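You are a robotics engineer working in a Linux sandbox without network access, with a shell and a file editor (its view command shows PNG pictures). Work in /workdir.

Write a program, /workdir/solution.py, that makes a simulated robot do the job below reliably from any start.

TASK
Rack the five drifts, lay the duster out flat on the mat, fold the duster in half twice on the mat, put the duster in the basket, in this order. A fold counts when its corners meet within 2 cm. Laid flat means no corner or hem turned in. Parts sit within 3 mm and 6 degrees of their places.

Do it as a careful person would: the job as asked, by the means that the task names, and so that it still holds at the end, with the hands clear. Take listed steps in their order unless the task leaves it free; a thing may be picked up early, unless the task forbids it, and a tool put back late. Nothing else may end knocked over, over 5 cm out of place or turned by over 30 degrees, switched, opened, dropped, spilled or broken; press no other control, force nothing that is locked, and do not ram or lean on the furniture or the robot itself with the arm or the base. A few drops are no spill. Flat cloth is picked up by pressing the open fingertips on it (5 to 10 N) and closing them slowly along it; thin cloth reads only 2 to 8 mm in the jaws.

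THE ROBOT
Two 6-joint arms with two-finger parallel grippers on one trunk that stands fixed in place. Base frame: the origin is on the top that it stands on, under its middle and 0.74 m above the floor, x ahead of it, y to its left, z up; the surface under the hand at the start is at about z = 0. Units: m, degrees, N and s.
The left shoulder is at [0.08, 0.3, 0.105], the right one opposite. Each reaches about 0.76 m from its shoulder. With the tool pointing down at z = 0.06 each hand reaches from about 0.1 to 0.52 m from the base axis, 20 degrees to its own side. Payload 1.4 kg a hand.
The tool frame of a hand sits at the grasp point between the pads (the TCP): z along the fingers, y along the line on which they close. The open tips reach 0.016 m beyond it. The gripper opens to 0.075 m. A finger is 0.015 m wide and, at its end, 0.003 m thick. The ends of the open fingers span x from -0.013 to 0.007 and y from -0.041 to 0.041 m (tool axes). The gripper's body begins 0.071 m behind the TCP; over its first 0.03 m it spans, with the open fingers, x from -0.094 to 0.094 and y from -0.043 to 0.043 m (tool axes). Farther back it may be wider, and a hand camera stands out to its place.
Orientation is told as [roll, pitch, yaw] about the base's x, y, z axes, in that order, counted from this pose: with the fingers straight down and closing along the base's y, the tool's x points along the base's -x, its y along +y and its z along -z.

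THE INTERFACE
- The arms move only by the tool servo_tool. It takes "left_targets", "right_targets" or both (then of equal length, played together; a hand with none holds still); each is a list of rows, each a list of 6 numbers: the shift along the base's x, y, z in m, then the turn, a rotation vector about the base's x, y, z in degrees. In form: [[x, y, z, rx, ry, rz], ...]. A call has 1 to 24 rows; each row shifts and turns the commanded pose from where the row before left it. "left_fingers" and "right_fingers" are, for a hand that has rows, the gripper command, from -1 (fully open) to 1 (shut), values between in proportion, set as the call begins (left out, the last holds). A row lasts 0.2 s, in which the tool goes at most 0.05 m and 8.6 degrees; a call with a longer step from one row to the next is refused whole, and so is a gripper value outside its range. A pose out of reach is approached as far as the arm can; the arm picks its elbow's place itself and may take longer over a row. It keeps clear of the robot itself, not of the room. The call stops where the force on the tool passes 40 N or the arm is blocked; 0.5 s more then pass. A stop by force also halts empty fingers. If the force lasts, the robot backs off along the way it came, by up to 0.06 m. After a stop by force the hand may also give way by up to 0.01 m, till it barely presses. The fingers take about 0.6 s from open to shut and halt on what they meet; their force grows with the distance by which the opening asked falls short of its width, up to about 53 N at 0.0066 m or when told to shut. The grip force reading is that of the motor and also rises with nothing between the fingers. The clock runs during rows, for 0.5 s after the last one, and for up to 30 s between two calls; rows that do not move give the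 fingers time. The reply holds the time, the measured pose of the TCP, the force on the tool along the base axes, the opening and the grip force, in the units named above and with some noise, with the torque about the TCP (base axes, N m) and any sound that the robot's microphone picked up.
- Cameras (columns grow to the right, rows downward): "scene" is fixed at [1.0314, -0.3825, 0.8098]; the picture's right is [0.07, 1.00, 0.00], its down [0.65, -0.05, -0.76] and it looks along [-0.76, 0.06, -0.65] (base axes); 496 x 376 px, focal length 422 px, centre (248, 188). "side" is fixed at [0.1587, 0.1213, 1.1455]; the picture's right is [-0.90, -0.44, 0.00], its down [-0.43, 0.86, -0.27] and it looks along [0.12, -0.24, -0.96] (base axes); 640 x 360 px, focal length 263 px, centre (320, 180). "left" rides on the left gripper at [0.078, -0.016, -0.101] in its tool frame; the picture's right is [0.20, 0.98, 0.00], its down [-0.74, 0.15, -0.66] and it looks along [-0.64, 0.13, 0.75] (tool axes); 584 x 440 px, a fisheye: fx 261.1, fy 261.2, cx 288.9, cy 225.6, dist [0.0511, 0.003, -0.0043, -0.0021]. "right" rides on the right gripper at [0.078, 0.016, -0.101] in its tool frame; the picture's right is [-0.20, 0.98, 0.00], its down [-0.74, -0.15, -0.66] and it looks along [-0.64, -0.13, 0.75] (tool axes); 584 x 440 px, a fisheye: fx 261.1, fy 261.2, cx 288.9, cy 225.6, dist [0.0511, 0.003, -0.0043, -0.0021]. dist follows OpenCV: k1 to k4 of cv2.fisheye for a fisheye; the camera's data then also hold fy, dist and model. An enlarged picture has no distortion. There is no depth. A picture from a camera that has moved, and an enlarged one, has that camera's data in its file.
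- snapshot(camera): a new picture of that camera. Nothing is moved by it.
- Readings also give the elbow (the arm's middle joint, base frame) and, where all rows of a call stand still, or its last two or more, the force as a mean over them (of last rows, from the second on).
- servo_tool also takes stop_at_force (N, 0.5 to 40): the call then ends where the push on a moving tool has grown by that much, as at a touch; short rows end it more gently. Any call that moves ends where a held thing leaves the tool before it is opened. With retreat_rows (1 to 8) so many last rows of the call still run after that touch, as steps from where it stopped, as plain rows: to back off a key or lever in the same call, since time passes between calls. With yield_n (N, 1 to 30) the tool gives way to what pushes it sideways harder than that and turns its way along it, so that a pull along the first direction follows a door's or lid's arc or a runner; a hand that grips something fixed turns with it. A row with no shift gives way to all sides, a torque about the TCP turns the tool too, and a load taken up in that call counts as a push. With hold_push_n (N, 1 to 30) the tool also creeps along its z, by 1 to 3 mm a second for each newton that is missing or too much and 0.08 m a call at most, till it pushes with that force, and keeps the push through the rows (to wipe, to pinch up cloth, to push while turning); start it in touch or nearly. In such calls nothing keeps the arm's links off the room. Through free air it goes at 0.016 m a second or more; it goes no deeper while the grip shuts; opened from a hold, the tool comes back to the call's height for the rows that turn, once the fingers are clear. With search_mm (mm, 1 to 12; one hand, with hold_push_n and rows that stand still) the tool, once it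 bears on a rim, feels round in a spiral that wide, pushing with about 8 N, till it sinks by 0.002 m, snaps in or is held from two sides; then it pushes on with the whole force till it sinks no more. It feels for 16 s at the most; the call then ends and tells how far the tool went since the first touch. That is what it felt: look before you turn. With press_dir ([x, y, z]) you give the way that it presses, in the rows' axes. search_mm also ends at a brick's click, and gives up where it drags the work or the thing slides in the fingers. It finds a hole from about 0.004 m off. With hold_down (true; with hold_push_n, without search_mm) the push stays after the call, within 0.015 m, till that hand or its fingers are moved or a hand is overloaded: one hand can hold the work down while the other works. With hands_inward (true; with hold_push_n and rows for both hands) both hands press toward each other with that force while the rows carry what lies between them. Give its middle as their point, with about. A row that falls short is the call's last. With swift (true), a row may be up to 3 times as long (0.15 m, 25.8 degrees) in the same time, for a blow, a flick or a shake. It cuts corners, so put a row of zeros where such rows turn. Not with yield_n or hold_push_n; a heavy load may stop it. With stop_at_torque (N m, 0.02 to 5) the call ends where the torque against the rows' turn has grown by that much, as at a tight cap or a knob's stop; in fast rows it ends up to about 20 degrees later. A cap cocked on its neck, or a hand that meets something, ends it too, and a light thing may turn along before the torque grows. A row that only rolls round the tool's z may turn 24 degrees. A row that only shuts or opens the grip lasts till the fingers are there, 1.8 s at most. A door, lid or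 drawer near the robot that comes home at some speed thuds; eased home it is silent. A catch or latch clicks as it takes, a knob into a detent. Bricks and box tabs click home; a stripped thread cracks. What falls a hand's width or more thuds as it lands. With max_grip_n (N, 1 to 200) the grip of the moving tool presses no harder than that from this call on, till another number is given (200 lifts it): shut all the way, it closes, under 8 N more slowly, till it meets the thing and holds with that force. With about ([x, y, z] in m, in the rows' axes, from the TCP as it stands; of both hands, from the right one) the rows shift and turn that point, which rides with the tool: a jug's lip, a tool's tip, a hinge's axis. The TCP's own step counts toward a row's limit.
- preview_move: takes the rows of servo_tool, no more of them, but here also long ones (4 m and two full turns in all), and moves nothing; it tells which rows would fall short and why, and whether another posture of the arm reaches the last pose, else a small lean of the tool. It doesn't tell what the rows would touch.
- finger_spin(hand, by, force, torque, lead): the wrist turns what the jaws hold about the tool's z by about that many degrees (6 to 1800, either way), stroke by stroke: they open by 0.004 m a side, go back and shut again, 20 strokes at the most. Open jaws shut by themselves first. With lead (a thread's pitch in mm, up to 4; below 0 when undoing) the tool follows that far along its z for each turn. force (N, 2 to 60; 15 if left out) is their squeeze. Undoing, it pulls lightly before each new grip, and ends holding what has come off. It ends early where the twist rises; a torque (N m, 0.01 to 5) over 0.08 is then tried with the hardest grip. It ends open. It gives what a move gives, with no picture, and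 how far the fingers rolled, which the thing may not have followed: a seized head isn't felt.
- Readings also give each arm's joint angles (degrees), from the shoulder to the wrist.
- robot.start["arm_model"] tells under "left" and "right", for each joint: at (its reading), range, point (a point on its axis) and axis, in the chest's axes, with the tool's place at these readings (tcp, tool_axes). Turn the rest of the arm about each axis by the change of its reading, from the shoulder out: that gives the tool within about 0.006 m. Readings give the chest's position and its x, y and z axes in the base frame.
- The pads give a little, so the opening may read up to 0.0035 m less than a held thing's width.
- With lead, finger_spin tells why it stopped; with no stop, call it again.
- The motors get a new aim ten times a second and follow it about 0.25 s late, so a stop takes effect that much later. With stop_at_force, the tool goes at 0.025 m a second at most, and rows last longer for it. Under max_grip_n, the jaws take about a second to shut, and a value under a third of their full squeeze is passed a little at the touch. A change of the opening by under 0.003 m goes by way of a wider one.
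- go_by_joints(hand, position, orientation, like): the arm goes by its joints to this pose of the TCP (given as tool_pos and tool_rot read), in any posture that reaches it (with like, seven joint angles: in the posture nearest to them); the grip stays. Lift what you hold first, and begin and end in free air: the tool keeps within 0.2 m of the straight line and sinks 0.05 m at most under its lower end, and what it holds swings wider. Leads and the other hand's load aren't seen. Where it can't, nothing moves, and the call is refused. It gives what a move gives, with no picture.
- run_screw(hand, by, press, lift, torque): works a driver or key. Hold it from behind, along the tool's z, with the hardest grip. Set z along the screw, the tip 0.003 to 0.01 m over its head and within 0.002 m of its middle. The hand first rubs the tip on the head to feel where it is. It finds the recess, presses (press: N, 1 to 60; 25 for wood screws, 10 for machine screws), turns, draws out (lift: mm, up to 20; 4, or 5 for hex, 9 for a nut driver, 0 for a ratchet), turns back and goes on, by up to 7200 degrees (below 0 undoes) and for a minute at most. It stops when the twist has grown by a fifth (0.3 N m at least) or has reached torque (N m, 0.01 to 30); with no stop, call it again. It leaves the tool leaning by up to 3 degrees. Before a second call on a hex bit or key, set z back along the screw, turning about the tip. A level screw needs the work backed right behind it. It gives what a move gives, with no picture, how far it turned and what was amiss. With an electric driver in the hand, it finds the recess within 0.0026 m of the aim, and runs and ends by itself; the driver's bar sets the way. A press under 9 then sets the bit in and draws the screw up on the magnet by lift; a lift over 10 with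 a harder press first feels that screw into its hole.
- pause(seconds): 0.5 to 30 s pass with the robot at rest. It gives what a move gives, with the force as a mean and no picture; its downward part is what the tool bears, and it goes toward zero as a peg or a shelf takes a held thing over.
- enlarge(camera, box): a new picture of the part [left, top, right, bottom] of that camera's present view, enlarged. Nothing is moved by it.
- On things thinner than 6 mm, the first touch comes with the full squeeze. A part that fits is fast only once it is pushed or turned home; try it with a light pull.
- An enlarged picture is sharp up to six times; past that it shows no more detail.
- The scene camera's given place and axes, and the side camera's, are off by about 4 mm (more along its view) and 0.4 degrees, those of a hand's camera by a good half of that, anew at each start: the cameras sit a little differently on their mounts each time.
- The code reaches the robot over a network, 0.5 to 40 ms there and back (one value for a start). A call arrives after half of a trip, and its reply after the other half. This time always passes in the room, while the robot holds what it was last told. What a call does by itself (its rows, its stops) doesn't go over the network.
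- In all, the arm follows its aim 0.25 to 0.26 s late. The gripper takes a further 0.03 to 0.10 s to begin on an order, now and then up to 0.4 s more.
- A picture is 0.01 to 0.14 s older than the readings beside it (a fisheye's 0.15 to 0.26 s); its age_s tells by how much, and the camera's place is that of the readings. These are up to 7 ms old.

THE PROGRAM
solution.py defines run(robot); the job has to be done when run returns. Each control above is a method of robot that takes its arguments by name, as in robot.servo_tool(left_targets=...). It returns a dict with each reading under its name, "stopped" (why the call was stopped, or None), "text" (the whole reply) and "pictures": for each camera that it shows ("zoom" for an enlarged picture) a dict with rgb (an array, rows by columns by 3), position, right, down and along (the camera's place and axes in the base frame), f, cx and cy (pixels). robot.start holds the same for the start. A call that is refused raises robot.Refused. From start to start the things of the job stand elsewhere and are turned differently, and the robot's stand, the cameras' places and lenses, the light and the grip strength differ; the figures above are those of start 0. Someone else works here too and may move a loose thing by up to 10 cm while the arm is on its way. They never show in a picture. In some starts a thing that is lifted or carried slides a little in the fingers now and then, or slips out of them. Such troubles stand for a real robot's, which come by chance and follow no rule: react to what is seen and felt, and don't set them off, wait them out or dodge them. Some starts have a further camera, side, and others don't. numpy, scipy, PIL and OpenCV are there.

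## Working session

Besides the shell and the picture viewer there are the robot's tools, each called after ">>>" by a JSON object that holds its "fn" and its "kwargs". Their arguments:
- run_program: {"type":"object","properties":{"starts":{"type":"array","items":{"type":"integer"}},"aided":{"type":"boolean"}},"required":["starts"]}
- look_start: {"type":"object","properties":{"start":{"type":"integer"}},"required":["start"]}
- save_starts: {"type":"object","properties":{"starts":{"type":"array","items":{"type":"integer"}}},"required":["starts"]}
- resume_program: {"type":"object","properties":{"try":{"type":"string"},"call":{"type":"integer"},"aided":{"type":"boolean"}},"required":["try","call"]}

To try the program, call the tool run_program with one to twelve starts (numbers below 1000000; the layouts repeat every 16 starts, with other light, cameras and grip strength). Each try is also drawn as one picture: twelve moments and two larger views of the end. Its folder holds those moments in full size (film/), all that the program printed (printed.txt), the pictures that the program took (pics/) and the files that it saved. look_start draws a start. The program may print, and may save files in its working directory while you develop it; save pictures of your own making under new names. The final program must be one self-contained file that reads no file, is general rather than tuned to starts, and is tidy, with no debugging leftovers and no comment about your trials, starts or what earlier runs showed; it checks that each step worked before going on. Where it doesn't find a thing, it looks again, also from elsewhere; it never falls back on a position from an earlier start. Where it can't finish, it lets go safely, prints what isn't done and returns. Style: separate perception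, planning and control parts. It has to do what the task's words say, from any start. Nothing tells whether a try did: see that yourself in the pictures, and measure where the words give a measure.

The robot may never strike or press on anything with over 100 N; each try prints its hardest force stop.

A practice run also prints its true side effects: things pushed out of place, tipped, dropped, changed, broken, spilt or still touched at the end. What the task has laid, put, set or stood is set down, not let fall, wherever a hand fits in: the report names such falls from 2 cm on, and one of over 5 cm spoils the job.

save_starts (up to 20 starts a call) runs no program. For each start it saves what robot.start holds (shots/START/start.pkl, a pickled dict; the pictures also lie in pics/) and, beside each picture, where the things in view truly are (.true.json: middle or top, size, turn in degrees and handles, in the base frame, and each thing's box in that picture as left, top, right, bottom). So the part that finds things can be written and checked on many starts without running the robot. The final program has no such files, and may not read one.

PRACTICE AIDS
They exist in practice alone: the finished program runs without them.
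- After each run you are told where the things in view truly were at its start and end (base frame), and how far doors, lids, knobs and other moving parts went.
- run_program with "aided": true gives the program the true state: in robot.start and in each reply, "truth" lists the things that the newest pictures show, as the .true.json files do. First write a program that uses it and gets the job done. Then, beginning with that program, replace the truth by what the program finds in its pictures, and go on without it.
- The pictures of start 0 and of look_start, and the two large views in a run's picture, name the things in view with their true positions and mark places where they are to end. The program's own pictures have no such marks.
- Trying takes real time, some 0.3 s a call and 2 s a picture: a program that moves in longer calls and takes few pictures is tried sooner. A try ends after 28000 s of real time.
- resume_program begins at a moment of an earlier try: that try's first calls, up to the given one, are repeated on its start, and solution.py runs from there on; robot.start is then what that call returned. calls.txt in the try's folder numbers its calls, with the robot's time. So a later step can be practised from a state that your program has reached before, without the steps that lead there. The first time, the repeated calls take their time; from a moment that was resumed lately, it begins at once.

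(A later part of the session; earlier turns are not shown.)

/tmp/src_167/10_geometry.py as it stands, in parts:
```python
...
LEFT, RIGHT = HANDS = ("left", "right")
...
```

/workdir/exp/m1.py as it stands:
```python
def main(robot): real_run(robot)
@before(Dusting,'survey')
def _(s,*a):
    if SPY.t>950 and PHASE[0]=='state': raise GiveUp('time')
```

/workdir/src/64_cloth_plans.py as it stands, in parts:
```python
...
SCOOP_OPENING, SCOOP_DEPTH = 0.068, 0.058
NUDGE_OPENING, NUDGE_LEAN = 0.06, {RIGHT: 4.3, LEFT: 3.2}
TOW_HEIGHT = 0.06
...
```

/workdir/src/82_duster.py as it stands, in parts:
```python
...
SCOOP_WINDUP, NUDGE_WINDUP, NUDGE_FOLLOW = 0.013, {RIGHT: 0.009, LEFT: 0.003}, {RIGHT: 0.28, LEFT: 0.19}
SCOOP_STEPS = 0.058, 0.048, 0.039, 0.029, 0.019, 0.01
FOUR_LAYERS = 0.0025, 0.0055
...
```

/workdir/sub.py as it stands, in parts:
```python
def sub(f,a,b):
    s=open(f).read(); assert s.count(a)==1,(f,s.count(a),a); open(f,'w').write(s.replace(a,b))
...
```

View /workdir/my/m.png

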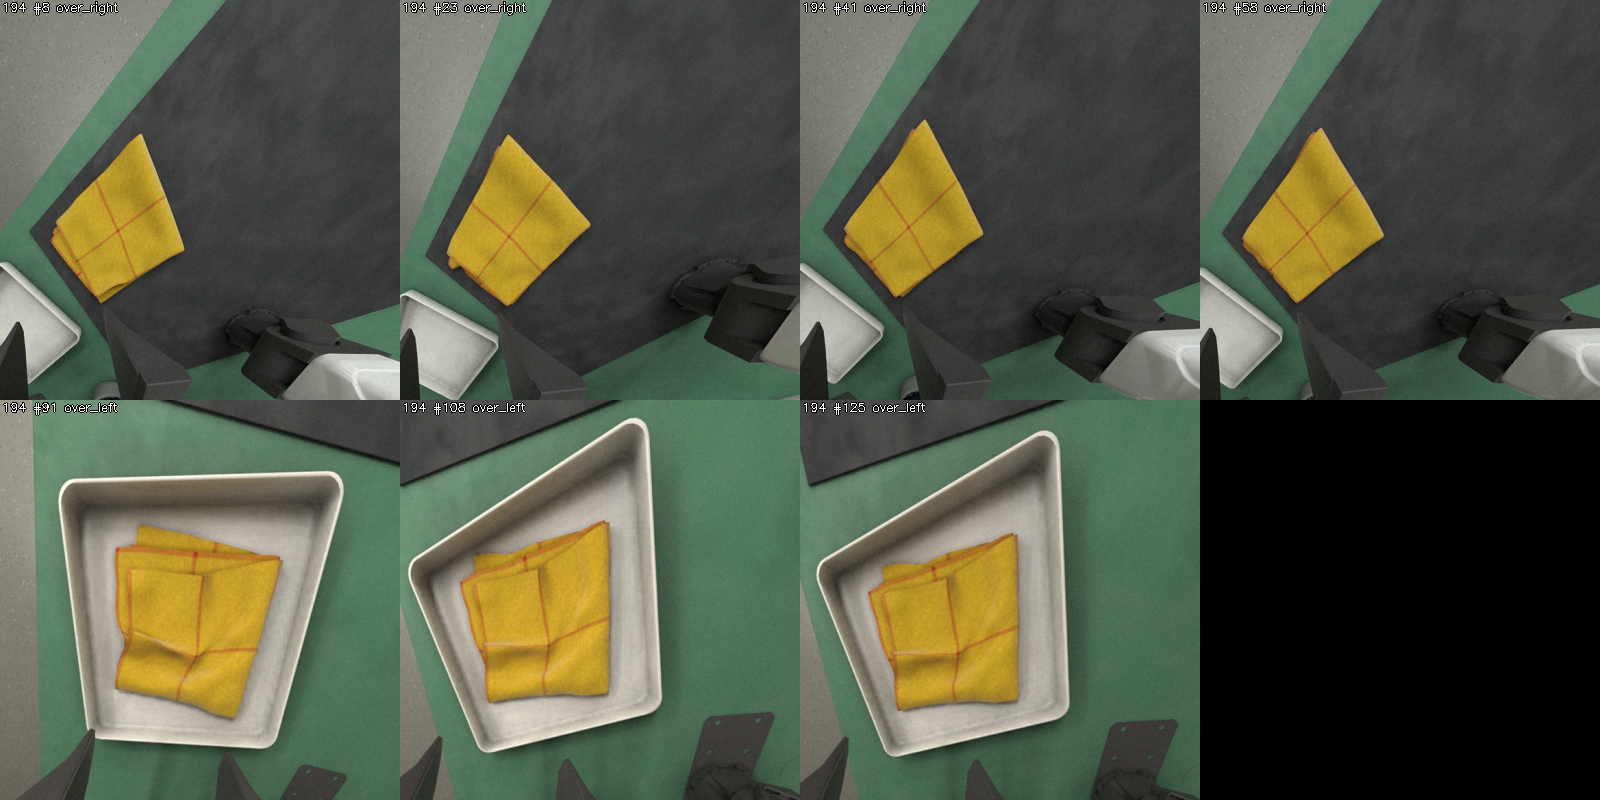

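```bash
cd /workdir; for r in 150 151 152 153 154 155 156 157 158 159 160 161 162; do for d in runs/${r}_*; do [ -f $d/log.txt ] && grep -h "REL" $d/log.txt | grep -B1 -A1 "scooped" | sed 's/.*REL//' | grep -v '^--' | tr '\n' '|' | cut -c1-330 | sed "s/^/$(basename $d) /" && echo; done; done 2>/dev/null | grep scooped | head -30; ls runs/162_start194
```

```text
150_start146  quarter A [393.0, -108.0, 4.0] B [2,-4,3] C [-11,7,0] D [1,-11,14] D-C [12,-18,14] max 26| scooped A [393.0, -108.0, 4.0] B [4,-4,3] C [-7,10,0] D [-7,-8,12] D-C [0,-18,12] max 22| tow A [404.0, -113.0, 4.0] B [5,-3,3] C [-11,16,0] D [-9,-2,10] D-C [2,-18,10] max 25|
151_start146  quarter A [387.0, -423.0, 4.0] B [-5,-6,0] C [2,-17,0] D [17,-10,10] D-C [15,7,10] max 24| scooped A [395.0, -416.0, 4.0] B [-2,-3,1] C [7,-14,0] D [18,-11,0] D-C [11,3,0] max 22| tow A [383.0, -237.0, 4.0] B [-1,-2,1] C [8,-13,0] D [19,-10,0] D-C [11,4,0] max 22|
154_start146  mat m [ 0. 10.] s [165. 168.] B [-5,4,1] C [-18,9,1] D [-2,-3,16] D-C [16,-12,15] max 25| scooped 0.0051 B [-4,4,0] C [-10,9,0] D [-4,-5,16] D-C [6,-14,16] max 22| basket m [4. 8.] s [164. 168.] B [-8,5,0] C [-12,10,0] D [-10,-1,18] D-C [2,-11,18] max 21|
155_start167  mat m [0. 9.] s [167. 168.] B [-11,9,0] C [2,10,0] D [7,-10,5] D-C [4,-20,5] max 27| scooped 0.0059 B [-15,6,1] C [1,5,0] D [4,-17,6] D-C [2,-22,6] max 30| basket m [ 2. 13.] s [164. 167.] B [-18,74,0] C [4,71,0] D [5,49,5] D-C [1,-22,5] max 76|
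155_start168  mat m [0. 8.] s [168. 168.] B [-16,11,0] C [4,3,5] D [7,-7,8] D-C [4,-10,3] max 30| scooped 0.0037 B [-14,6,0] C [12,-4,2] D [14,-15,7] D-C [2,-11,5] max 36| basket m [0. 8.] s [167. 168.] B [-20,8,0] C [7,1,3] D [10,-11,8] D-C [3,-12,5] max 36|
155_start169  mat m [ 0. 10.] s [161. 166.] B [-7,9,0] C [-10,23,2] D [0,6,0] D-C [10,-17,-2] max 25| scooped 0.0042 B [-3,6,0] C [5,19,0] D [14,-2,1] D-C [9,-21,1] max 23| basket m [ 0. 22.] s [167. 173.] B [-6,-3,2] C [11,7,0] D [22,-13,0] D-C [11,-21,0] max 30|
155_start170  mat m [ 0. 10.] s [165. 167.] B [-8,6,2] C [-3,3,4] D [5,-4,1] D-C [8,-7,-3] max 16| scooped 0.0038 B [-8,5,2] C [-5,2,5] D [-2,-4,5] D-C [3,-6,0] max 11| basket m [5. 6.] s [163. 163.] B [-16,9,0] C [-15,8,2] D [-10,2,2] D-C [5,-6,0] max 19|
155_start171  mat m [0. 9.] s [166. 174.] B [-10,8,5] C [-5,7,6] D [11,-7,19] D-C [15,-14,13] max 29| scooped 0.0041 B [-3,5,5] C [16,-4,0] D [25,-21,17] D-C [8,-17,17] max 40| basket m [ 2. 13.] s [167. 171.] B [-10,9,5] C [13,3,0] D [16,-12,16] D-C [3,-15,16] max 35|
155_start174  mat m [ 0. 10.] s [167. 176.] B [-17,14,1] C [-10,13,16] D [1,2,1] D-C [11,-11,-15] max 23| scooped 0.0038 B [-17,14,0] C [5,10,3] D [0,-10,3] D-C [-5,-20,0] max 30| basket m [ 5. 15.] s [163. 169.] B [-18,11,0] C [2,9,2] D [-11,-8,4] D-C [-12,-17,2] max 21|
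155_start176  mat m [ 0. 10.] s [164. 170.] B [-7,10,2] C [-7,15,4] D [0,3,4] D-C [7,-12,0] max 17| scooped 0.0042 B [-4,10,2] C [2,10,3] D [4,-5,5] D-C [2,-15,2] max 17| basket m [ 2. 16.] s [164. 172.] B [-10,14,4] C [-7,14,5] D [-2,-2,6] D-C [5,-17,1] max 18|
155_start177  mat m [0. 8.] s [170. 174.] B [-17,17,0] C [5,9,1] D [13,-2,8] D-C [8,-11,7] max 36| scooped 0.004 B [-12,17,0] C [13,6,0] D [18,-6,5] D-C [5,-12,5] max 38| basket m [ 0. 11.] s [168. 171.] B [-20,16,0] C [1,7,3] D [8,-5,9] D-C [6,-11,6] max 36|
158_start180  mat gap 19 B [-7,6,3] C [0,19,0] D [9,8,12] D-C [8,-11,12] max 19| scooped 0.0038 B [2,5,2] C [7,17,0] D [11,1,12] D-C [4,-16,12] max 20| basket gap 17 B [-11,8,4] C [-9,22,2] D [-2,5,11] D-C [6,-16,9] max 23|
158_start182  mat gap 13 B [-12,12,0] C [3,9,1] D [12,2,1] D-C [8,-8,0] max 26| scooped 0.0047 B [-14,10,2] C [2,6,2] D [9,-4,2] D-C [8,-11,0] max 27| basket gap 21 B [-19,4,1] C [1,4,1] D [14,-14,4] D-C [13,-18,3] max 38|
158_start183  mat gap 2 B [3,1,1] C [-27,-14,3] D [17,-3,9] D-C [44,10,6] max 45| scooped 0.0042 B [3,-1,1] C [-27,-14,2] D [17,-5,7] D-C [44,9,5] max 45| basket gap 2 B [-2,3,2] C [-25,-4,2] D [33,-6,1] D-C [57,-3,-1] max 57|
158_start184  mat gap 12 B [-2,5,0] C [-5,18,0] D [0,8,3] D-C [5,-10,3] max 19| scooped 0.0048 B [-2,5,0] C [0,18,0] D [5,5,5] D-C [5,-13,5] max 18| basket gap 20 B [-4,3,1] C [-5,17,0] D [4,1,2] D-C [9,-17,2] max 19|
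158_start190  mat gap 13 B [-11,4,3] C [-2,-3,2] D [3,-7,0] D-C [5,-4,-2] max 18| scooped 0.0037 B [-5,6,1] C [3,-3,3] D [-4,-35,5] D-C [-8,-32,2] max 41| basket gap 26 B [-19,9,0] C [-14,3,2] D [-12,-39,5] D-C [2,-43,3] max 49|
158_start191  mat gap 4 B [1,-2,2] C [-3,2,2] D [6,-4,2] D-C [9,-6,0] max 11| scooped 0.0038 B [6,-1,0] C [4,1,1] D [16,-16,2] D-C [12,-17,1] max 23| basket gap 18 B [0,2,1] C [1,2,3] D [10,-12,6] D-C [9,-14,3] max 18|
162_start193  mat gap 4 sb -3 B [10,-5,0] C [5,7,1] D [8,2,13] D-C [2,-5,12] max 15| scooped 0.0035 B [12,-5,0] C [10,7,0] D [15,-2,10] D-C [5,-10,10] max 18|
162_start195  mat gap 16 sb 7 B [-3,-8,2] C [-9,7,3] D [4,-1,0] D-C [13,-8,-3] max 16| scooped 0.0044 B [2,-7,1] C [-2,12,8] D [10,-7,1] D-C [12,-19,-7] max 24| basket gap 30 sb -0 B [2,-8,1] C [-4,12,5] D [10,-12,2] D-C [15,-23,-3] max 28|
162_start201  mat gap 17 sb -1 B [2,5,0] C [1,20,0] D [11,10,9] D-C [10,-11,9] max 20| scooped 0.0039 B [3,7,0] C [2,23,0] D [11,3,0] D-C [9,-21,0] max 23| basket gap 20 sb -2 B [-3,6,0] C [1,19,0] D [8,0,1] D-C [7,-19,1] max 20|
162_start202  mat gap 2 sb 1 B [-9,6,2] C [-2,10,0] D [-1,7,15] D-C [2,-3,15] max 17| scooped 0.004 B [-8,5,1] C [2,16,0] D [-1,3,5] D-C [-3,-13,5] max 16| basket gap 27 sb -9 B [-9,6,2] C [-11,23,0] D [-10,6,4] D-C [1,-17,4] max 26|
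calls.txt
film
film.png
log.txt
pics
printed.txt
solution.py
views.pkl
```

```bash
cd /workdir; python3 - <<'E'
from sub import *
P='src/64_cloth_plans.py'; D='src/82_duster.py'
sub(D,'0.039, 0.029, 0.019, 0.01','0.039, 0.029')
sub(P,'{RIGHT: 4.3, LEFT: 3.2}','{RIGHT: 4.5, LEFT: 3.0}')
E
sed -i 's/SPY.t>950/SPY.t>860/' exp/m1.py; ./mk r0 g0 k0 w0 m1
```

```text
(no output)
```

>>> {"fn": "run_program", "kwargs": {"starts": [205,206,207,208,209,210,211,212,213,214,215,216], "aided": true}}

```text
start 205: the program ran to its end; ended at 888 s after 664 calls; force stops 0; side effects: none; picture: runs/177_start205/film.png
truly, at the start (base frame, m): red bearing drift middle [0.354, -0.624, 0.025], turned 160.0 degrees; purple bearing drift middle [0.26, -0.84, 0.025], turned 168.0 degrees; blue bearing drift middle [0.406, -0.551, 0.025], turned -128.0 degrees; green bearing drift middle [0.391, -0.76, 0.025], turned 11.0 degrees; orange bearing drift middle [0.344, -0.836, 0.025], turned -136.0 degrees; duster middle [0.3, -0.301, 0.023], its own corners [[0.257, -0.351, 0.004], [0.2, -0.288, 0.007], [0.382, -0.311, 0.004], [0.365, -0.356, 0.006]], 21% lying open; mat top [0.22, -0.3, 0.003], turned 90.0 degrees; cloth basket top [0.285, 0.118, 0.004], turned 52.0 degrees; basket middle [0.285, 0.118, 0.02], turned 52.0 degrees
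truly, at the end (base frame, m): red bearing drift middle [0.227, -0.683, 0.033], turned 92.0 degrees; purple bearing drift middle [0.227, -0.635, 0.033], turned 177.0 degrees; blue bearing drift middle [0.227, -0.587, 0.033], turned -159.0 degrees; green bearing drift middle [0.175, -0.663, 0.033], turned -12.0 degrees; orange bearing drift middle [0.175, -0.607, 0.033], turned -146.0 degrees; duster middle [0.288, -0.279, 0.015], its own corners [[0.337, -0.326, 0.004], [0.261, -0.107, 0.024], [0.247, -0.341, 0.004], [0.332, -0.472, 0.01]], 36% lying open; mat top [0.22, -0.3, 0.003], turned 90.0 degrees; cloth basket top [0.285, 0.118, 0.004], turned 52.0 degrees; basket middle [0.285, 0.118, 0.02], turned 52.0 degrees
Not done: folding the duster and putting it in the basket (time).
real 1303 cpu 63

start 206: the program ran to its end; ended at 880 s after 612 calls; force stops 4, the hardest at 42 N; side effects: none; picture: runs/177_start206/film.png
truly, at the start (base frame, m): red bearing drift middle [0.308, -0.616, 0.025], turned 38.0 degrees; purple bearing drift middle [0.416, -0.674, 0.025], turned -29.0 degrees; blue bearing drift middle [0.393, -0.52, 0.025], turned -152.0 degrees; green bearing drift middle [0.255, -0.71, 0.025], turned 17.0 degrees; orange bearing drift middle [0.345, -0.49, 0.025], turned 84.0 degrees; duster middle [0.292, -0.185, 0.027], its own corners [[0.247, -0.233, 0.004], [0.2, -0.158, 0.004], [0.343, -0.204, 0.055], [0.34, -0.279, 0.004]], 19% lying open; mat top [0.22, -0.2, 0.003], turned 90.0 degrees; cloth basket top [0.302, 0.218, 0.004], turned 92.0 degrees; basket middle [0.302, 0.218, 0.02], turned 92.0 degrees; clipboard middle [-0.105, -0.62, 0.009], turned 176.0 degrees
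truly, at the end (base frame, m): red bearing drift middle [0.227, -0.583, 0.033], turned 27.0 degrees; purple bearing drift middle [0.227, -0.535, 0.033], turned -35.0 degrees; blue bearing drift middle [0.227, -0.487, 0.033], turned -171.0 degrees; green bearing drift middle [0.175, -0.563, 0.033], turned 13.0 degrees; orange bearing drift middle [0.175, -0.507, 0.033], turned 46.0 degrees; duster middle [0.27, -0.144, 0.011], its own corners [[0.196, -0.043, 0.069], [0.233, -0.239, 0.006], [0.435, -0.282, 0.021], [0.182, -0.208, 0.004]], 40% lying open; mat top [0.22, -0.2, 0.003], turned 90.0 degrees; cloth basket top [0.302, 0.218, 0.004], turned 92.0 degrees; basket middle [0.302, 0.218, 0.02], turned 92.0 degrees
Not done: folding the duster and putting it in the basket (time).
real 1307 cpu 69

start 207: the program ran to its end; ended at 642 s after 485 calls; force stops 0; side effects: none; picture: runs/177_start207/film.png
truly, at the start (base frame, m): red bearing drift middle [0.397, -0.666, 0.025], turned 101.0 degrees; purple bearing drift middle [0.378, -0.489, 0.025], turned 42.0 degrees; blue bearing drift middle [0.294, -0.614, 0.025], turned -58.0 degrees; green bearing drift middle [0.365, -0.537, 0.025], turned -135.0 degrees; orange bearing drift middle [0.309, -0.472, 0.025], turned -15.0 degrees; duster middle [0.257, -0.18, 0.025], its own corners [[0.209, -0.22, 0.004], [0.164, -0.146, 0.008], [0.278, -0.186, 0.063], [0.264, -0.273, 0.004]], 20% lying open; mat top [0.22, -0.2, 0.003], turned 90.0 degrees; cloth basket top [0.25, 0.217, 0.004], turned 89.0 degrees; basket middle [0.25, 0.217, 0.02], turned 89.0 degrees; clipboard middle [-0.105, -0.62, 0.009], turned 176.0 degrees
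truly, at the end (base frame, m): red bearing drift middle [0.227, -0.583, 0.033], turned 92.0 degrees; purple bearing drift middle [0.227, -0.535, 0.033], turned 18.0 degrees; blue bearing drift middle [0.227, -0.487, 0.033], turned -36.0 degrees; green bearing drift middle [0.175, -0.563, 0.033], turned -154.0 degrees; orange bearing drift middle [0.175, -0.507, 0.033], turned -43.0 degrees; duster middle [0.251, 0.23, 0.011], its own corners [[0.324, 0.158, 0.012], [0.315, 0.158, 0.011], [0.314, 0.158, 0.012], [0.314, 0.152, 0.011]], 24% lying open; mat top [0.22, -0.2, 0.003], turned 90.0 degrees; cloth basket top [0.25, 0.217, 0.004], turned 89.0 degrees; basket middle [0.25, 0.217, 0.02], turned 89.0 degrees; clipboard middle [-0.105, -0.62, 0.009], turned 176.0 degrees
Done: the drifts are racked and the folded duster lies in the basket.
real 953 cpu 50

start 208: the program ran to its end; ended at 866 s after 575 calls; force stops 0; side effects: none; picture: runs/177_start208/film.png
truly, at the start (base frame, m): red bearing drift middle [0.374, -0.584, 0.025], turned 97.0 degrees; purple bearing drift middle [0.332, -0.723, 0.025], turned -88.0 degrees; blue bearing drift middle [0.398, -0.682, 0.025], turned 71.0 degrees; green bearing drift middle [0.266, -0.802, 0.025], turned 97.0 degrees; orange bearing drift middle [0.333, -0.641, 0.025], turned 67.0 degrees; duster middle [0.264, -0.317, 0.024], its own corners [[0.204, -0.342, 0.004], [0.159, -0.279, 0.004], [0.282, -0.331, 0.051], [0.293, -0.395, 0.004]], 20% lying open; mat top [0.22, -0.3, 0.003], turned 90.0 degrees; cloth basket top [0.241, 0.1, 0.004], turned 77.0 degrees; clipboard middle [-0.105, -0.72, 0.009], turned 176.0 degrees; basket middle [0.241, 0.1, 0.02], turned 77.0 degrees
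truly, at the end (base frame, m): red bearing drift middle [0.227, -0.683, 0.033], turned 102.0 degrees; purple bearing drift middle [0.227, -0.635, 0.033], turned -96.0 degrees; blue bearing drift middle [0.227, -0.587, 0.033], turned 65.0 degrees; green bearing drift middle [0.175, -0.663, 0.033], turned 93.0 degrees; orange bearing drift middle [0.175, -0.607, 0.033], turned 53.0 degrees; duster middle [0.387, -0.261, -0.009], its own corners [[0.236, -0.107, 0.008], [0.487, -0.113, -0.074], [0.484, -0.409, -0.083], [0.248, -0.418, 0.004]], 78% lying open; mat top [0.22, -0.3, 0.003], turned 90.0 degrees; cloth basket top [0.241, 0.1, 0.004], turned 77.0 degrees; basket middle [0.241, 0.1, 0.02], turned 77.0 degrees
Not done: folding the duster and putting it in the basket (time).
real 1324 cpu 59

start 209: the program ran to its end; ended at 870 s after 588 calls; force stops 2, the hardest at 47 N; side effects: none; picture: runs/177_start209/film.png
truly, at the start (base frame, m): red bearing drift middle [0.152, -0.767, 0.025], turned -18.0 degrees; purple bearing drift middle [0.293, -0.684, 0.025], turned -36.0 degrees; blue bearing drift middle [0.386, -0.652, 0.025], turned -118.0 degrees; green bearing drift middle [0.416, -0.795, 0.025], turned 64.0 degrees; orange bearing drift middle [0.275, -0.807, 0.025], turned 154.0 degrees; duster middle [0.312, -0.309, 0.023], its own corners [[0.254, -0.363, 0.004], [0.213, -0.281, 0.007], [0.404, -0.32, 0.004], [0.34, -0.403, 0.004]], 23% lying open; mat top [0.22, -0.3, 0.003], turned 90.0 degrees; cloth basket top [0.254, 0.107, 0.004], turned 85.0 degrees; basket middle [0.254, 0.107, 0.02], turned 85.0 degrees
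truly, at the end (base frame, m): red bearing drift middle [0.227, -0.683, 0.033], turned -8.0 degrees; purple bearing drift middle [0.227, -0.635, 0.033], turned -41.0 degrees; blue bearing drift middle [0.227, -0.587, 0.033], turned -129.0 degrees; green bearing drift middle [0.175, -0.663, 0.033], turned 50.0 degrees; orange bearing drift middle [0.175, -0.607, 0.033], turned 155.0 degrees; duster middle [0.274, -0.263, 0.004], its own corners [[0.433, -0.417, 0.006], [0.118, -0.422, 0.004], [0.113, -0.111, 0.009], [0.425, -0.103, 0.006]], 99% lying open; mat top [0.22, -0.3, 0.003], turned 90.0 degrees; cloth basket top [0.244, 0.04, 0.004], turned 90.0 degrees; basket middle [0.244, 0.04, 0.02], turned 90.0 degrees; clipboard middle [-0.105, -0.72, 0.009], turned 176.0 degrees
Not done: folding the duster and putting it in the basket (time).
real 1370 cpu 60

start 210: the program ran to its end; ended at 989 s after 714 calls; force stops 0; side effects: none; picture: runs/177_start210/film.png
truly, at the start (base frame, m): red bearing drift middle [0.355, -0.641, 0.025], turned 169.0 degrees; purple bearing drift middle [0.279, -0.804, 0.025], turned -100.0 degrees; blue bearing drift middle [0.417, -0.64, 0.025], turned -56.0 degrees; green bearing drift middle [0.401, -0.736, 0.025], turned -115.0 degrees; orange bearing drift middle [0.352, -0.593, 0.025], turned -52.0 degrees; duster middle [0.257, -0.333, 0.027], its own corners [[0.227, -0.379, 0.005], [0.162, -0.323, 0.005], [0.284, -0.336, 0.065], [0.33, -0.383, 0.004]], 20% lying open; mat top [0.22, -0.3, 0.003], turned 90.0 degrees; cloth basket top [0.294, 0.088, 0.004], turned 102.0 degrees; basket middle [0.294, 0.088, 0.02], turned 102.0 degrees; clipboard middle [-0.105, -0.72, 0.009], turned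 176.0 degrees
truly, at the end (base frame, m): red bearing drift middle [0.227, -0.683, 0.033], turned 152.0 degrees; purple bearing drift middle [0.227, -0.635, 0.033], turned -95.0 degrees; blue bearing drift middle [0.227, -0.587, 0.033], turned -77.0 degrees; green bearing drift middle [0.175, -0.663, 0.033], turned -136.0 degrees; orange bearing drift middle [0.175, -0.607, 0.033], turned -82.0 degrees; duster middle [0.305, 0.097, 0.011], its own corners [[0.4, 0.057, 0.005], [0.388, 0.042, 0.023], [0.404, 0.058, 0.01], [0.4, 0.057, 0.007]], 26% lying open; mat top [0.22, -0.3, 0.003], turned 90.0 degrees; cloth basket top [0.294, 0.088, 0.004], turned 102.0 degrees; basket middle [0.294, 0.088, 0.02], turned 102.0 degrees
Not done: folding the duster and putting it in the basket (time).
real 1539 cpu 69

start 211: the program ran to its end; ended at 863 s after 617 calls; force stops 0; side effects: none; picture: runs/177_start211/film.png
truly, at the start (base frame, m): red bearing drift middle [0.142, -0.749, 0.025], turned 68.0 degrees; purple bearing drift middle [0.263, -0.545, 0.025], turned 133.0 degrees; blue bearing drift middle [0.328, -0.695, 0.025], turned 106.0 degrees; green bearing drift middle [0.339, -0.584, 0.025], turned 28.0 degrees; orange bearing drift middle [0.39, -0.81, 0.025], turned 121.0 degrees; duster middle [0.247, -0.269, 0.029], its own corners [[0.202, -0.308, 0.004], [0.167, -0.231, 0.004], [0.257, -0.293, 0.075], [0.284, -0.364, 0.004]], 19% lying open; mat top [0.22, -0.3, 0.003], turned 90.0 degrees; cloth basket top [0.209, 0.075, 0.004], turned 82.0 degrees; basket middle [0.209, 0.075, 0.02], turned 82.0 degrees
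truly, at the end (base frame, m): red bearing drift middle [0.227, -0.683, 0.033], turned -29.0 degrees; purple bearing drift middle [0.227, -0.635, 0.033], turned 118.0 degrees; blue bearing drift middle [0.227, -0.587, 0.033], turned 106.0 degrees; green bearing drift middle [0.175, -0.663, 0.033], turned 127.0 degrees; orange bearing drift middle [0.175, -0.607, 0.033], turned 112.0 degrees; duster middle [0.397, -0.271, -0.013], its own corners [[0.483, -0.414, -0.103], [0.265, -0.436, 0.004], [0.244, -0.122, 0.004], [0.483, -0.107, -0.087]], 73% lying open; mat top [0.22, -0.3, 0.003], turned 90.0 degrees; cloth basket top [0.209, 0.075, 0.004], turned 82.0 degrees; basket middle [0.209, 0.075, 0.02], turned 82.0 degrees
Not done: folding the duster and putting it in the basket (time).
real 1312 cpu 62

start 212: the program ran to its end; ended at 946 s after 646 calls; force stops 0; side effects: none; picture: runs/177_start212/film.png
truly, at the start (base frame, m): red bearing drift middle [0.337, -0.773, 0.025], turned 100.0 degrees; purple bearing drift middle [0.346, -0.63, 0.025], turned 178.0 degrees; blue bearing drift middle [0.218, -0.753, 0.025], turned -60.0 degrees; green bearing drift middle [0.292, -0.538, 0.025], turned 98.0 degrees; orange bearing drift middle [0.405, -0.636, 0.025], turned 157.0 degrees; duster middle [0.253, -0.253, 0.022], its own corners [[0.199, -0.311, 0.004], [0.143, -0.248, 0.004], [0.315, -0.22, 0.004], [0.318, -0.32, 0.008]], 25% lying open; mat top [0.22, -0.3, 0.003], turned 90.0 degrees; cloth basket top [0.266, 0.083, 0.004], turned 102.0 degrees; clipboard middle [-0.105, -0.72, 0.009], turned 176.0 degrees; basket middle [0.266, 0.083, 0.02], turned 102.0 degrees
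truly, at the end (base frame, m): red bearing drift middle [0.227, -0.683, 0.033], turned 96.0 degrees; purple bearing drift middle [0.227, -0.635, 0.033], turned 152.0 degrees; blue bearing drift middle [0.227, -0.587, 0.033], turned -50.0 degrees; green bearing drift middle [0.175, -0.663, 0.033], turned 68.0 degrees; orange bearing drift middle [0.175, -0.607, 0.033], turned 124.0 degrees; duster middle [0.322, -0.193, 0.008], its own corners [[0.389, -0.116, 0.004], [0.4, -0.129, 0.004], [0.391, -0.111, 0.012], [0.393, -0.124, 0.004]], 27% lying open; mat top [0.22, -0.3, 0.003], turned 90.0 degrees; cloth basket top [0.266, 0.083, 0.004], turned 102.0 degrees; basket middle [0.266, 0.083, 0.02], turned 102.0 degrees
Not done: folding the duster and putting it in the basket (time).
real 1401 cpu 67

start 213: the program ran to its end; ended at 891 s after 602 calls; force stops 0; side effects: none; picture: runs/177_start213/film.png
truly, at the start (base frame, m): red bearing drift middle [0.303, -0.796, 0.025], turned 114.0 degrees; purple bearing drift middle [0.31, -0.596, 0.025], turned 24.0 degrees; blue bearing drift middle [0.359, -0.728, 0.025], turned 174.0 degrees; green bearing drift middle [0.236, -0.771, 0.025], turned -70.0 degrees; orange bearing drift middle [0.414, -0.582, 0.025], turned -89.0 degrees; duster middle [0.223, -0.235, 0.024], its own corners [[0.18, -0.305, 0.004], [0.126, -0.223, 0.006], [0.292, -0.244, 0.032], [0.317, -0.277, 0.02]], 20% lying open; mat top [0.22, -0.3, 0.003], turned 90.0 degrees; cloth basket top [0.271, 0.073, 0.004], turned 88.0 degrees; basket middle [0.271, 0.073, 0.02], turned 88.0 degrees
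truly, at the end (base frame, m): red bearing drift middle [0.227, -0.683, 0.033], turned 114.0 degrees; purple bearing drift middle [0.227, -0.635, 0.033], turned 10.0 degrees; blue bearing drift middle [0.227, -0.587, 0.033], turned 175.0 degrees; green bearing drift middle [0.175, -0.663, 0.033], turned -75.0 degrees; orange bearing drift middle [0.175, -0.607, 0.033], turned -127.0 degrees; duster middle [0.263, -0.302, 0.011], its own corners [[0.215, -0.157, 0.026], [0.383, -0.357, 0.016], [0.276, -0.494, 0.017], [0.225, -0.351, 0.004]], 45% lying open; mat top [0.22, -0.3, 0.003], turned 90.0 degrees; cloth basket top [0.271, 0.073, 0.004], turned 88.0 degrees; basket middle [0.271, 0.073, 0.02], turned 88.0 degrees
Not done: folding the duster and putting it in the basket (time).
real 1348 cpu 57

start 214: the program ran to its end; ended at 871 s after 606 calls; force stops 0; side effects: none; picture: runs/177_start214/film.png
truly, at the start (base frame, m): red bearing drift middle [0.347, -0.655, 0.025], turned -113.0 degrees; purple bearing drift middle [0.392, -0.455, 0.025], turned -76.0 degrees; blue bearing drift middle [0.327, -0.498, 0.025], turned 173.0 degrees; green bearing drift middle [0.408, -0.546, 0.025], turned 87.0 degrees; orange bearing drift middle [0.295, -0.696, 0.025], turned -63.0 degrees; duster middle [0.183, -0.155, 0.027], its own corners [[0.144, -0.205, 0.004], [0.087, -0.149, 0.005], [0.217, -0.168, 0.067], [0.267, -0.205, 0.004]], 19% lying open; mat top [0.22, -0.2, 0.003], turned 90.0 degrees; cloth basket top [0.261, 0.221, 0.004], turned 83.0 degrees; basket middle [0.261, 0.221, 0.02], turned 83.0 degrees; clipboard middle [-0.105, -0.62, 0.009], turned 176.0 degrees
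truly, at the end (base frame, m): red bearing drift middle [0.227, -0.583, 0.033], turned -124.0 degrees; purple bearing drift middle [0.227, -0.535, 0.033], turned -111.0 degrees; blue bearing drift middle [0.227, -0.487, 0.033], turned 179.0 degrees; green bearing drift middle [0.175, -0.563, 0.033], turned 53.0 degrees; orange bearing drift middle [0.175, -0.507, 0.033], turned -38.0 degrees; duster middle [0.288, -0.278, 0.004], its own corners [[0.117, -0.141, 0.004], [0.429, -0.105, 0.006], [0.458, -0.421, 0.004], [0.147, -0.443, 0.009]], 100% lying open; mat top [0.22, -0.2, 0.003], turned 90.0 degrees; cloth basket top [0.261, 0.221, 0.004], turned 83.0 degrees; clipboard middle [-0.105, -0.62, 0.009], turned 176.0 degrees; basket middle [0.261, 0.221, 0.02], turned 83.0 degrees
Not done: folding the duster and putting it in the basket (time).
real 1426 cpu 61

start 215: the program ran to its end; ended at 863 s after 615 calls; force stops 0; side effects: none; picture: runs/177_start215/film.png
truly, at the start (base frame, m): red bearing drift middle [0.347, -0.56, 0.025], turned 130.0 degrees; purple bearing drift middle [0.372, -0.752, 0.025], turned -35.0 degrees; blue bearing drift middle [0.418, -0.669, 0.025], turned 62.0 degrees; green bearing drift middle [0.333, -0.615, 0.025], turned 160.0 degrees; orange bearing drift middle [0.417, -0.615, 0.025], turned -80.0 degrees; duster middle [0.264, -0.302, 0.027], its own corners [[0.213, -0.345, 0.004], [0.167, -0.27, 0.004], [0.298, -0.322, 0.059], [0.32, -0.386, 0.004]], 19% lying open; mat top [0.22, -0.3, 0.003], turned 90.0 degrees; cloth basket top [0.292, 0.094, 0.004], turned 69.0 degrees; basket middle [0.292, 0.094, 0.02], turned 69.0 degrees; clipboard middle [-0.105, -0.72, 0.009], turned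 176.0 degrees
truly, at the end (base frame, m): red bearing drift middle [0.227, -0.683, 0.033], turned 34.0 degrees; purple bearing drift middle [0.227, -0.635, 0.033], turned -39.0 degrees; blue bearing drift middle [0.227, -0.587, 0.033], turned 50.0 degrees; green bearing drift middle [0.175, -0.663, 0.033], turned 135.0 degrees; orange bearing drift middle [0.175, -0.607, 0.033], turned -134.0 degrees; duster middle [0.357, -0.269, 0.009], its own corners [[0.22, -0.254, 0.008], [0.41, -0.075, 0.017], [0.214, -0.272, 0.007], [0.427, -0.471, 0.016]], 45% lying open; mat top [0.22, -0.3, 0.003], turned 90.0 degrees; cloth basket top [0.292, 0.094, 0.004], turned 69.0 degrees; basket middle [0.292, 0.094, 0.02], turned 69.0 degrees
Not done: folding the duster and putting it in the basket (time).
real 1267 cpu 63

start 216: the program ran to its end; ended at 1010 s after 703 calls; force stops 0; side effects: none; picture: runs/177_start216/film.png
truly, at the start (base frame, m): red bearing drift middle [0.335, -0.569, 0.025], turned -78.0 degrees; purple bearing drift middle [0.354, -0.695, 0.025], turned -18.0 degrees; blue bearing drift middle [0.277, -0.449, 0.028], turned -157.0 degrees; green bearing drift middle [0.41, -0.701, 0.025], turned 49.0 degrees; orange bearing drift middle [0.33, -0.614, 0.025], turned -172.0 degrees; duster middle [0.234, -0.252, 0.028], its own corners [[0.201, -0.309, 0.004], [0.139, -0.246, 0.004], [0.286, -0.221, 0.004], [0.314, -0.307, 0.004]], 20% lying open; mat top [0.22, -0.3, 0.003], turned 90.0 degrees; cloth basket top [0.259, 0.119, 0.004], turned 99.0 degrees; basket middle [0.259, 0.119, 0.02], turned 99.0 degrees; clipboard middle [-0.105, -0.72, 0.009], turned 176.0 degrees
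truly, at the end (base frame, m): red bearing drift middle [0.227, -0.683, 0.033], turned -166.0 degrees; purple bearing drift middle [0.227, -0.635, 0.033], turned -34.0 degrees; blue bearing drift middle [0.227, -0.587, 0.033], turned 173.0 degrees; green bearing drift middle [0.175, -0.663, 0.033], turned 31.0 degrees; orange bearing drift middle [0.175, -0.607, 0.033], turned 171.0 degrees; duster middle [0.322, -0.198, 0.008], its own corners [[0.383, -0.115, 0.007], [0.396, -0.12, 0.005], [0.394, -0.124, 0.004], [0.403, -0.135, 0.005]], 27% lying open; mat top [0.22, -0.3, 0.003], turned 90.0 degrees; cloth basket top [0.259, 0.119, 0.004], turned 99.0 degrees; basket middle [0.259, 0.119, 0.02], turned 99.0 degrees
Not done: folding the duster and putting it in the basket (time).
real 1530 cpu 75
```

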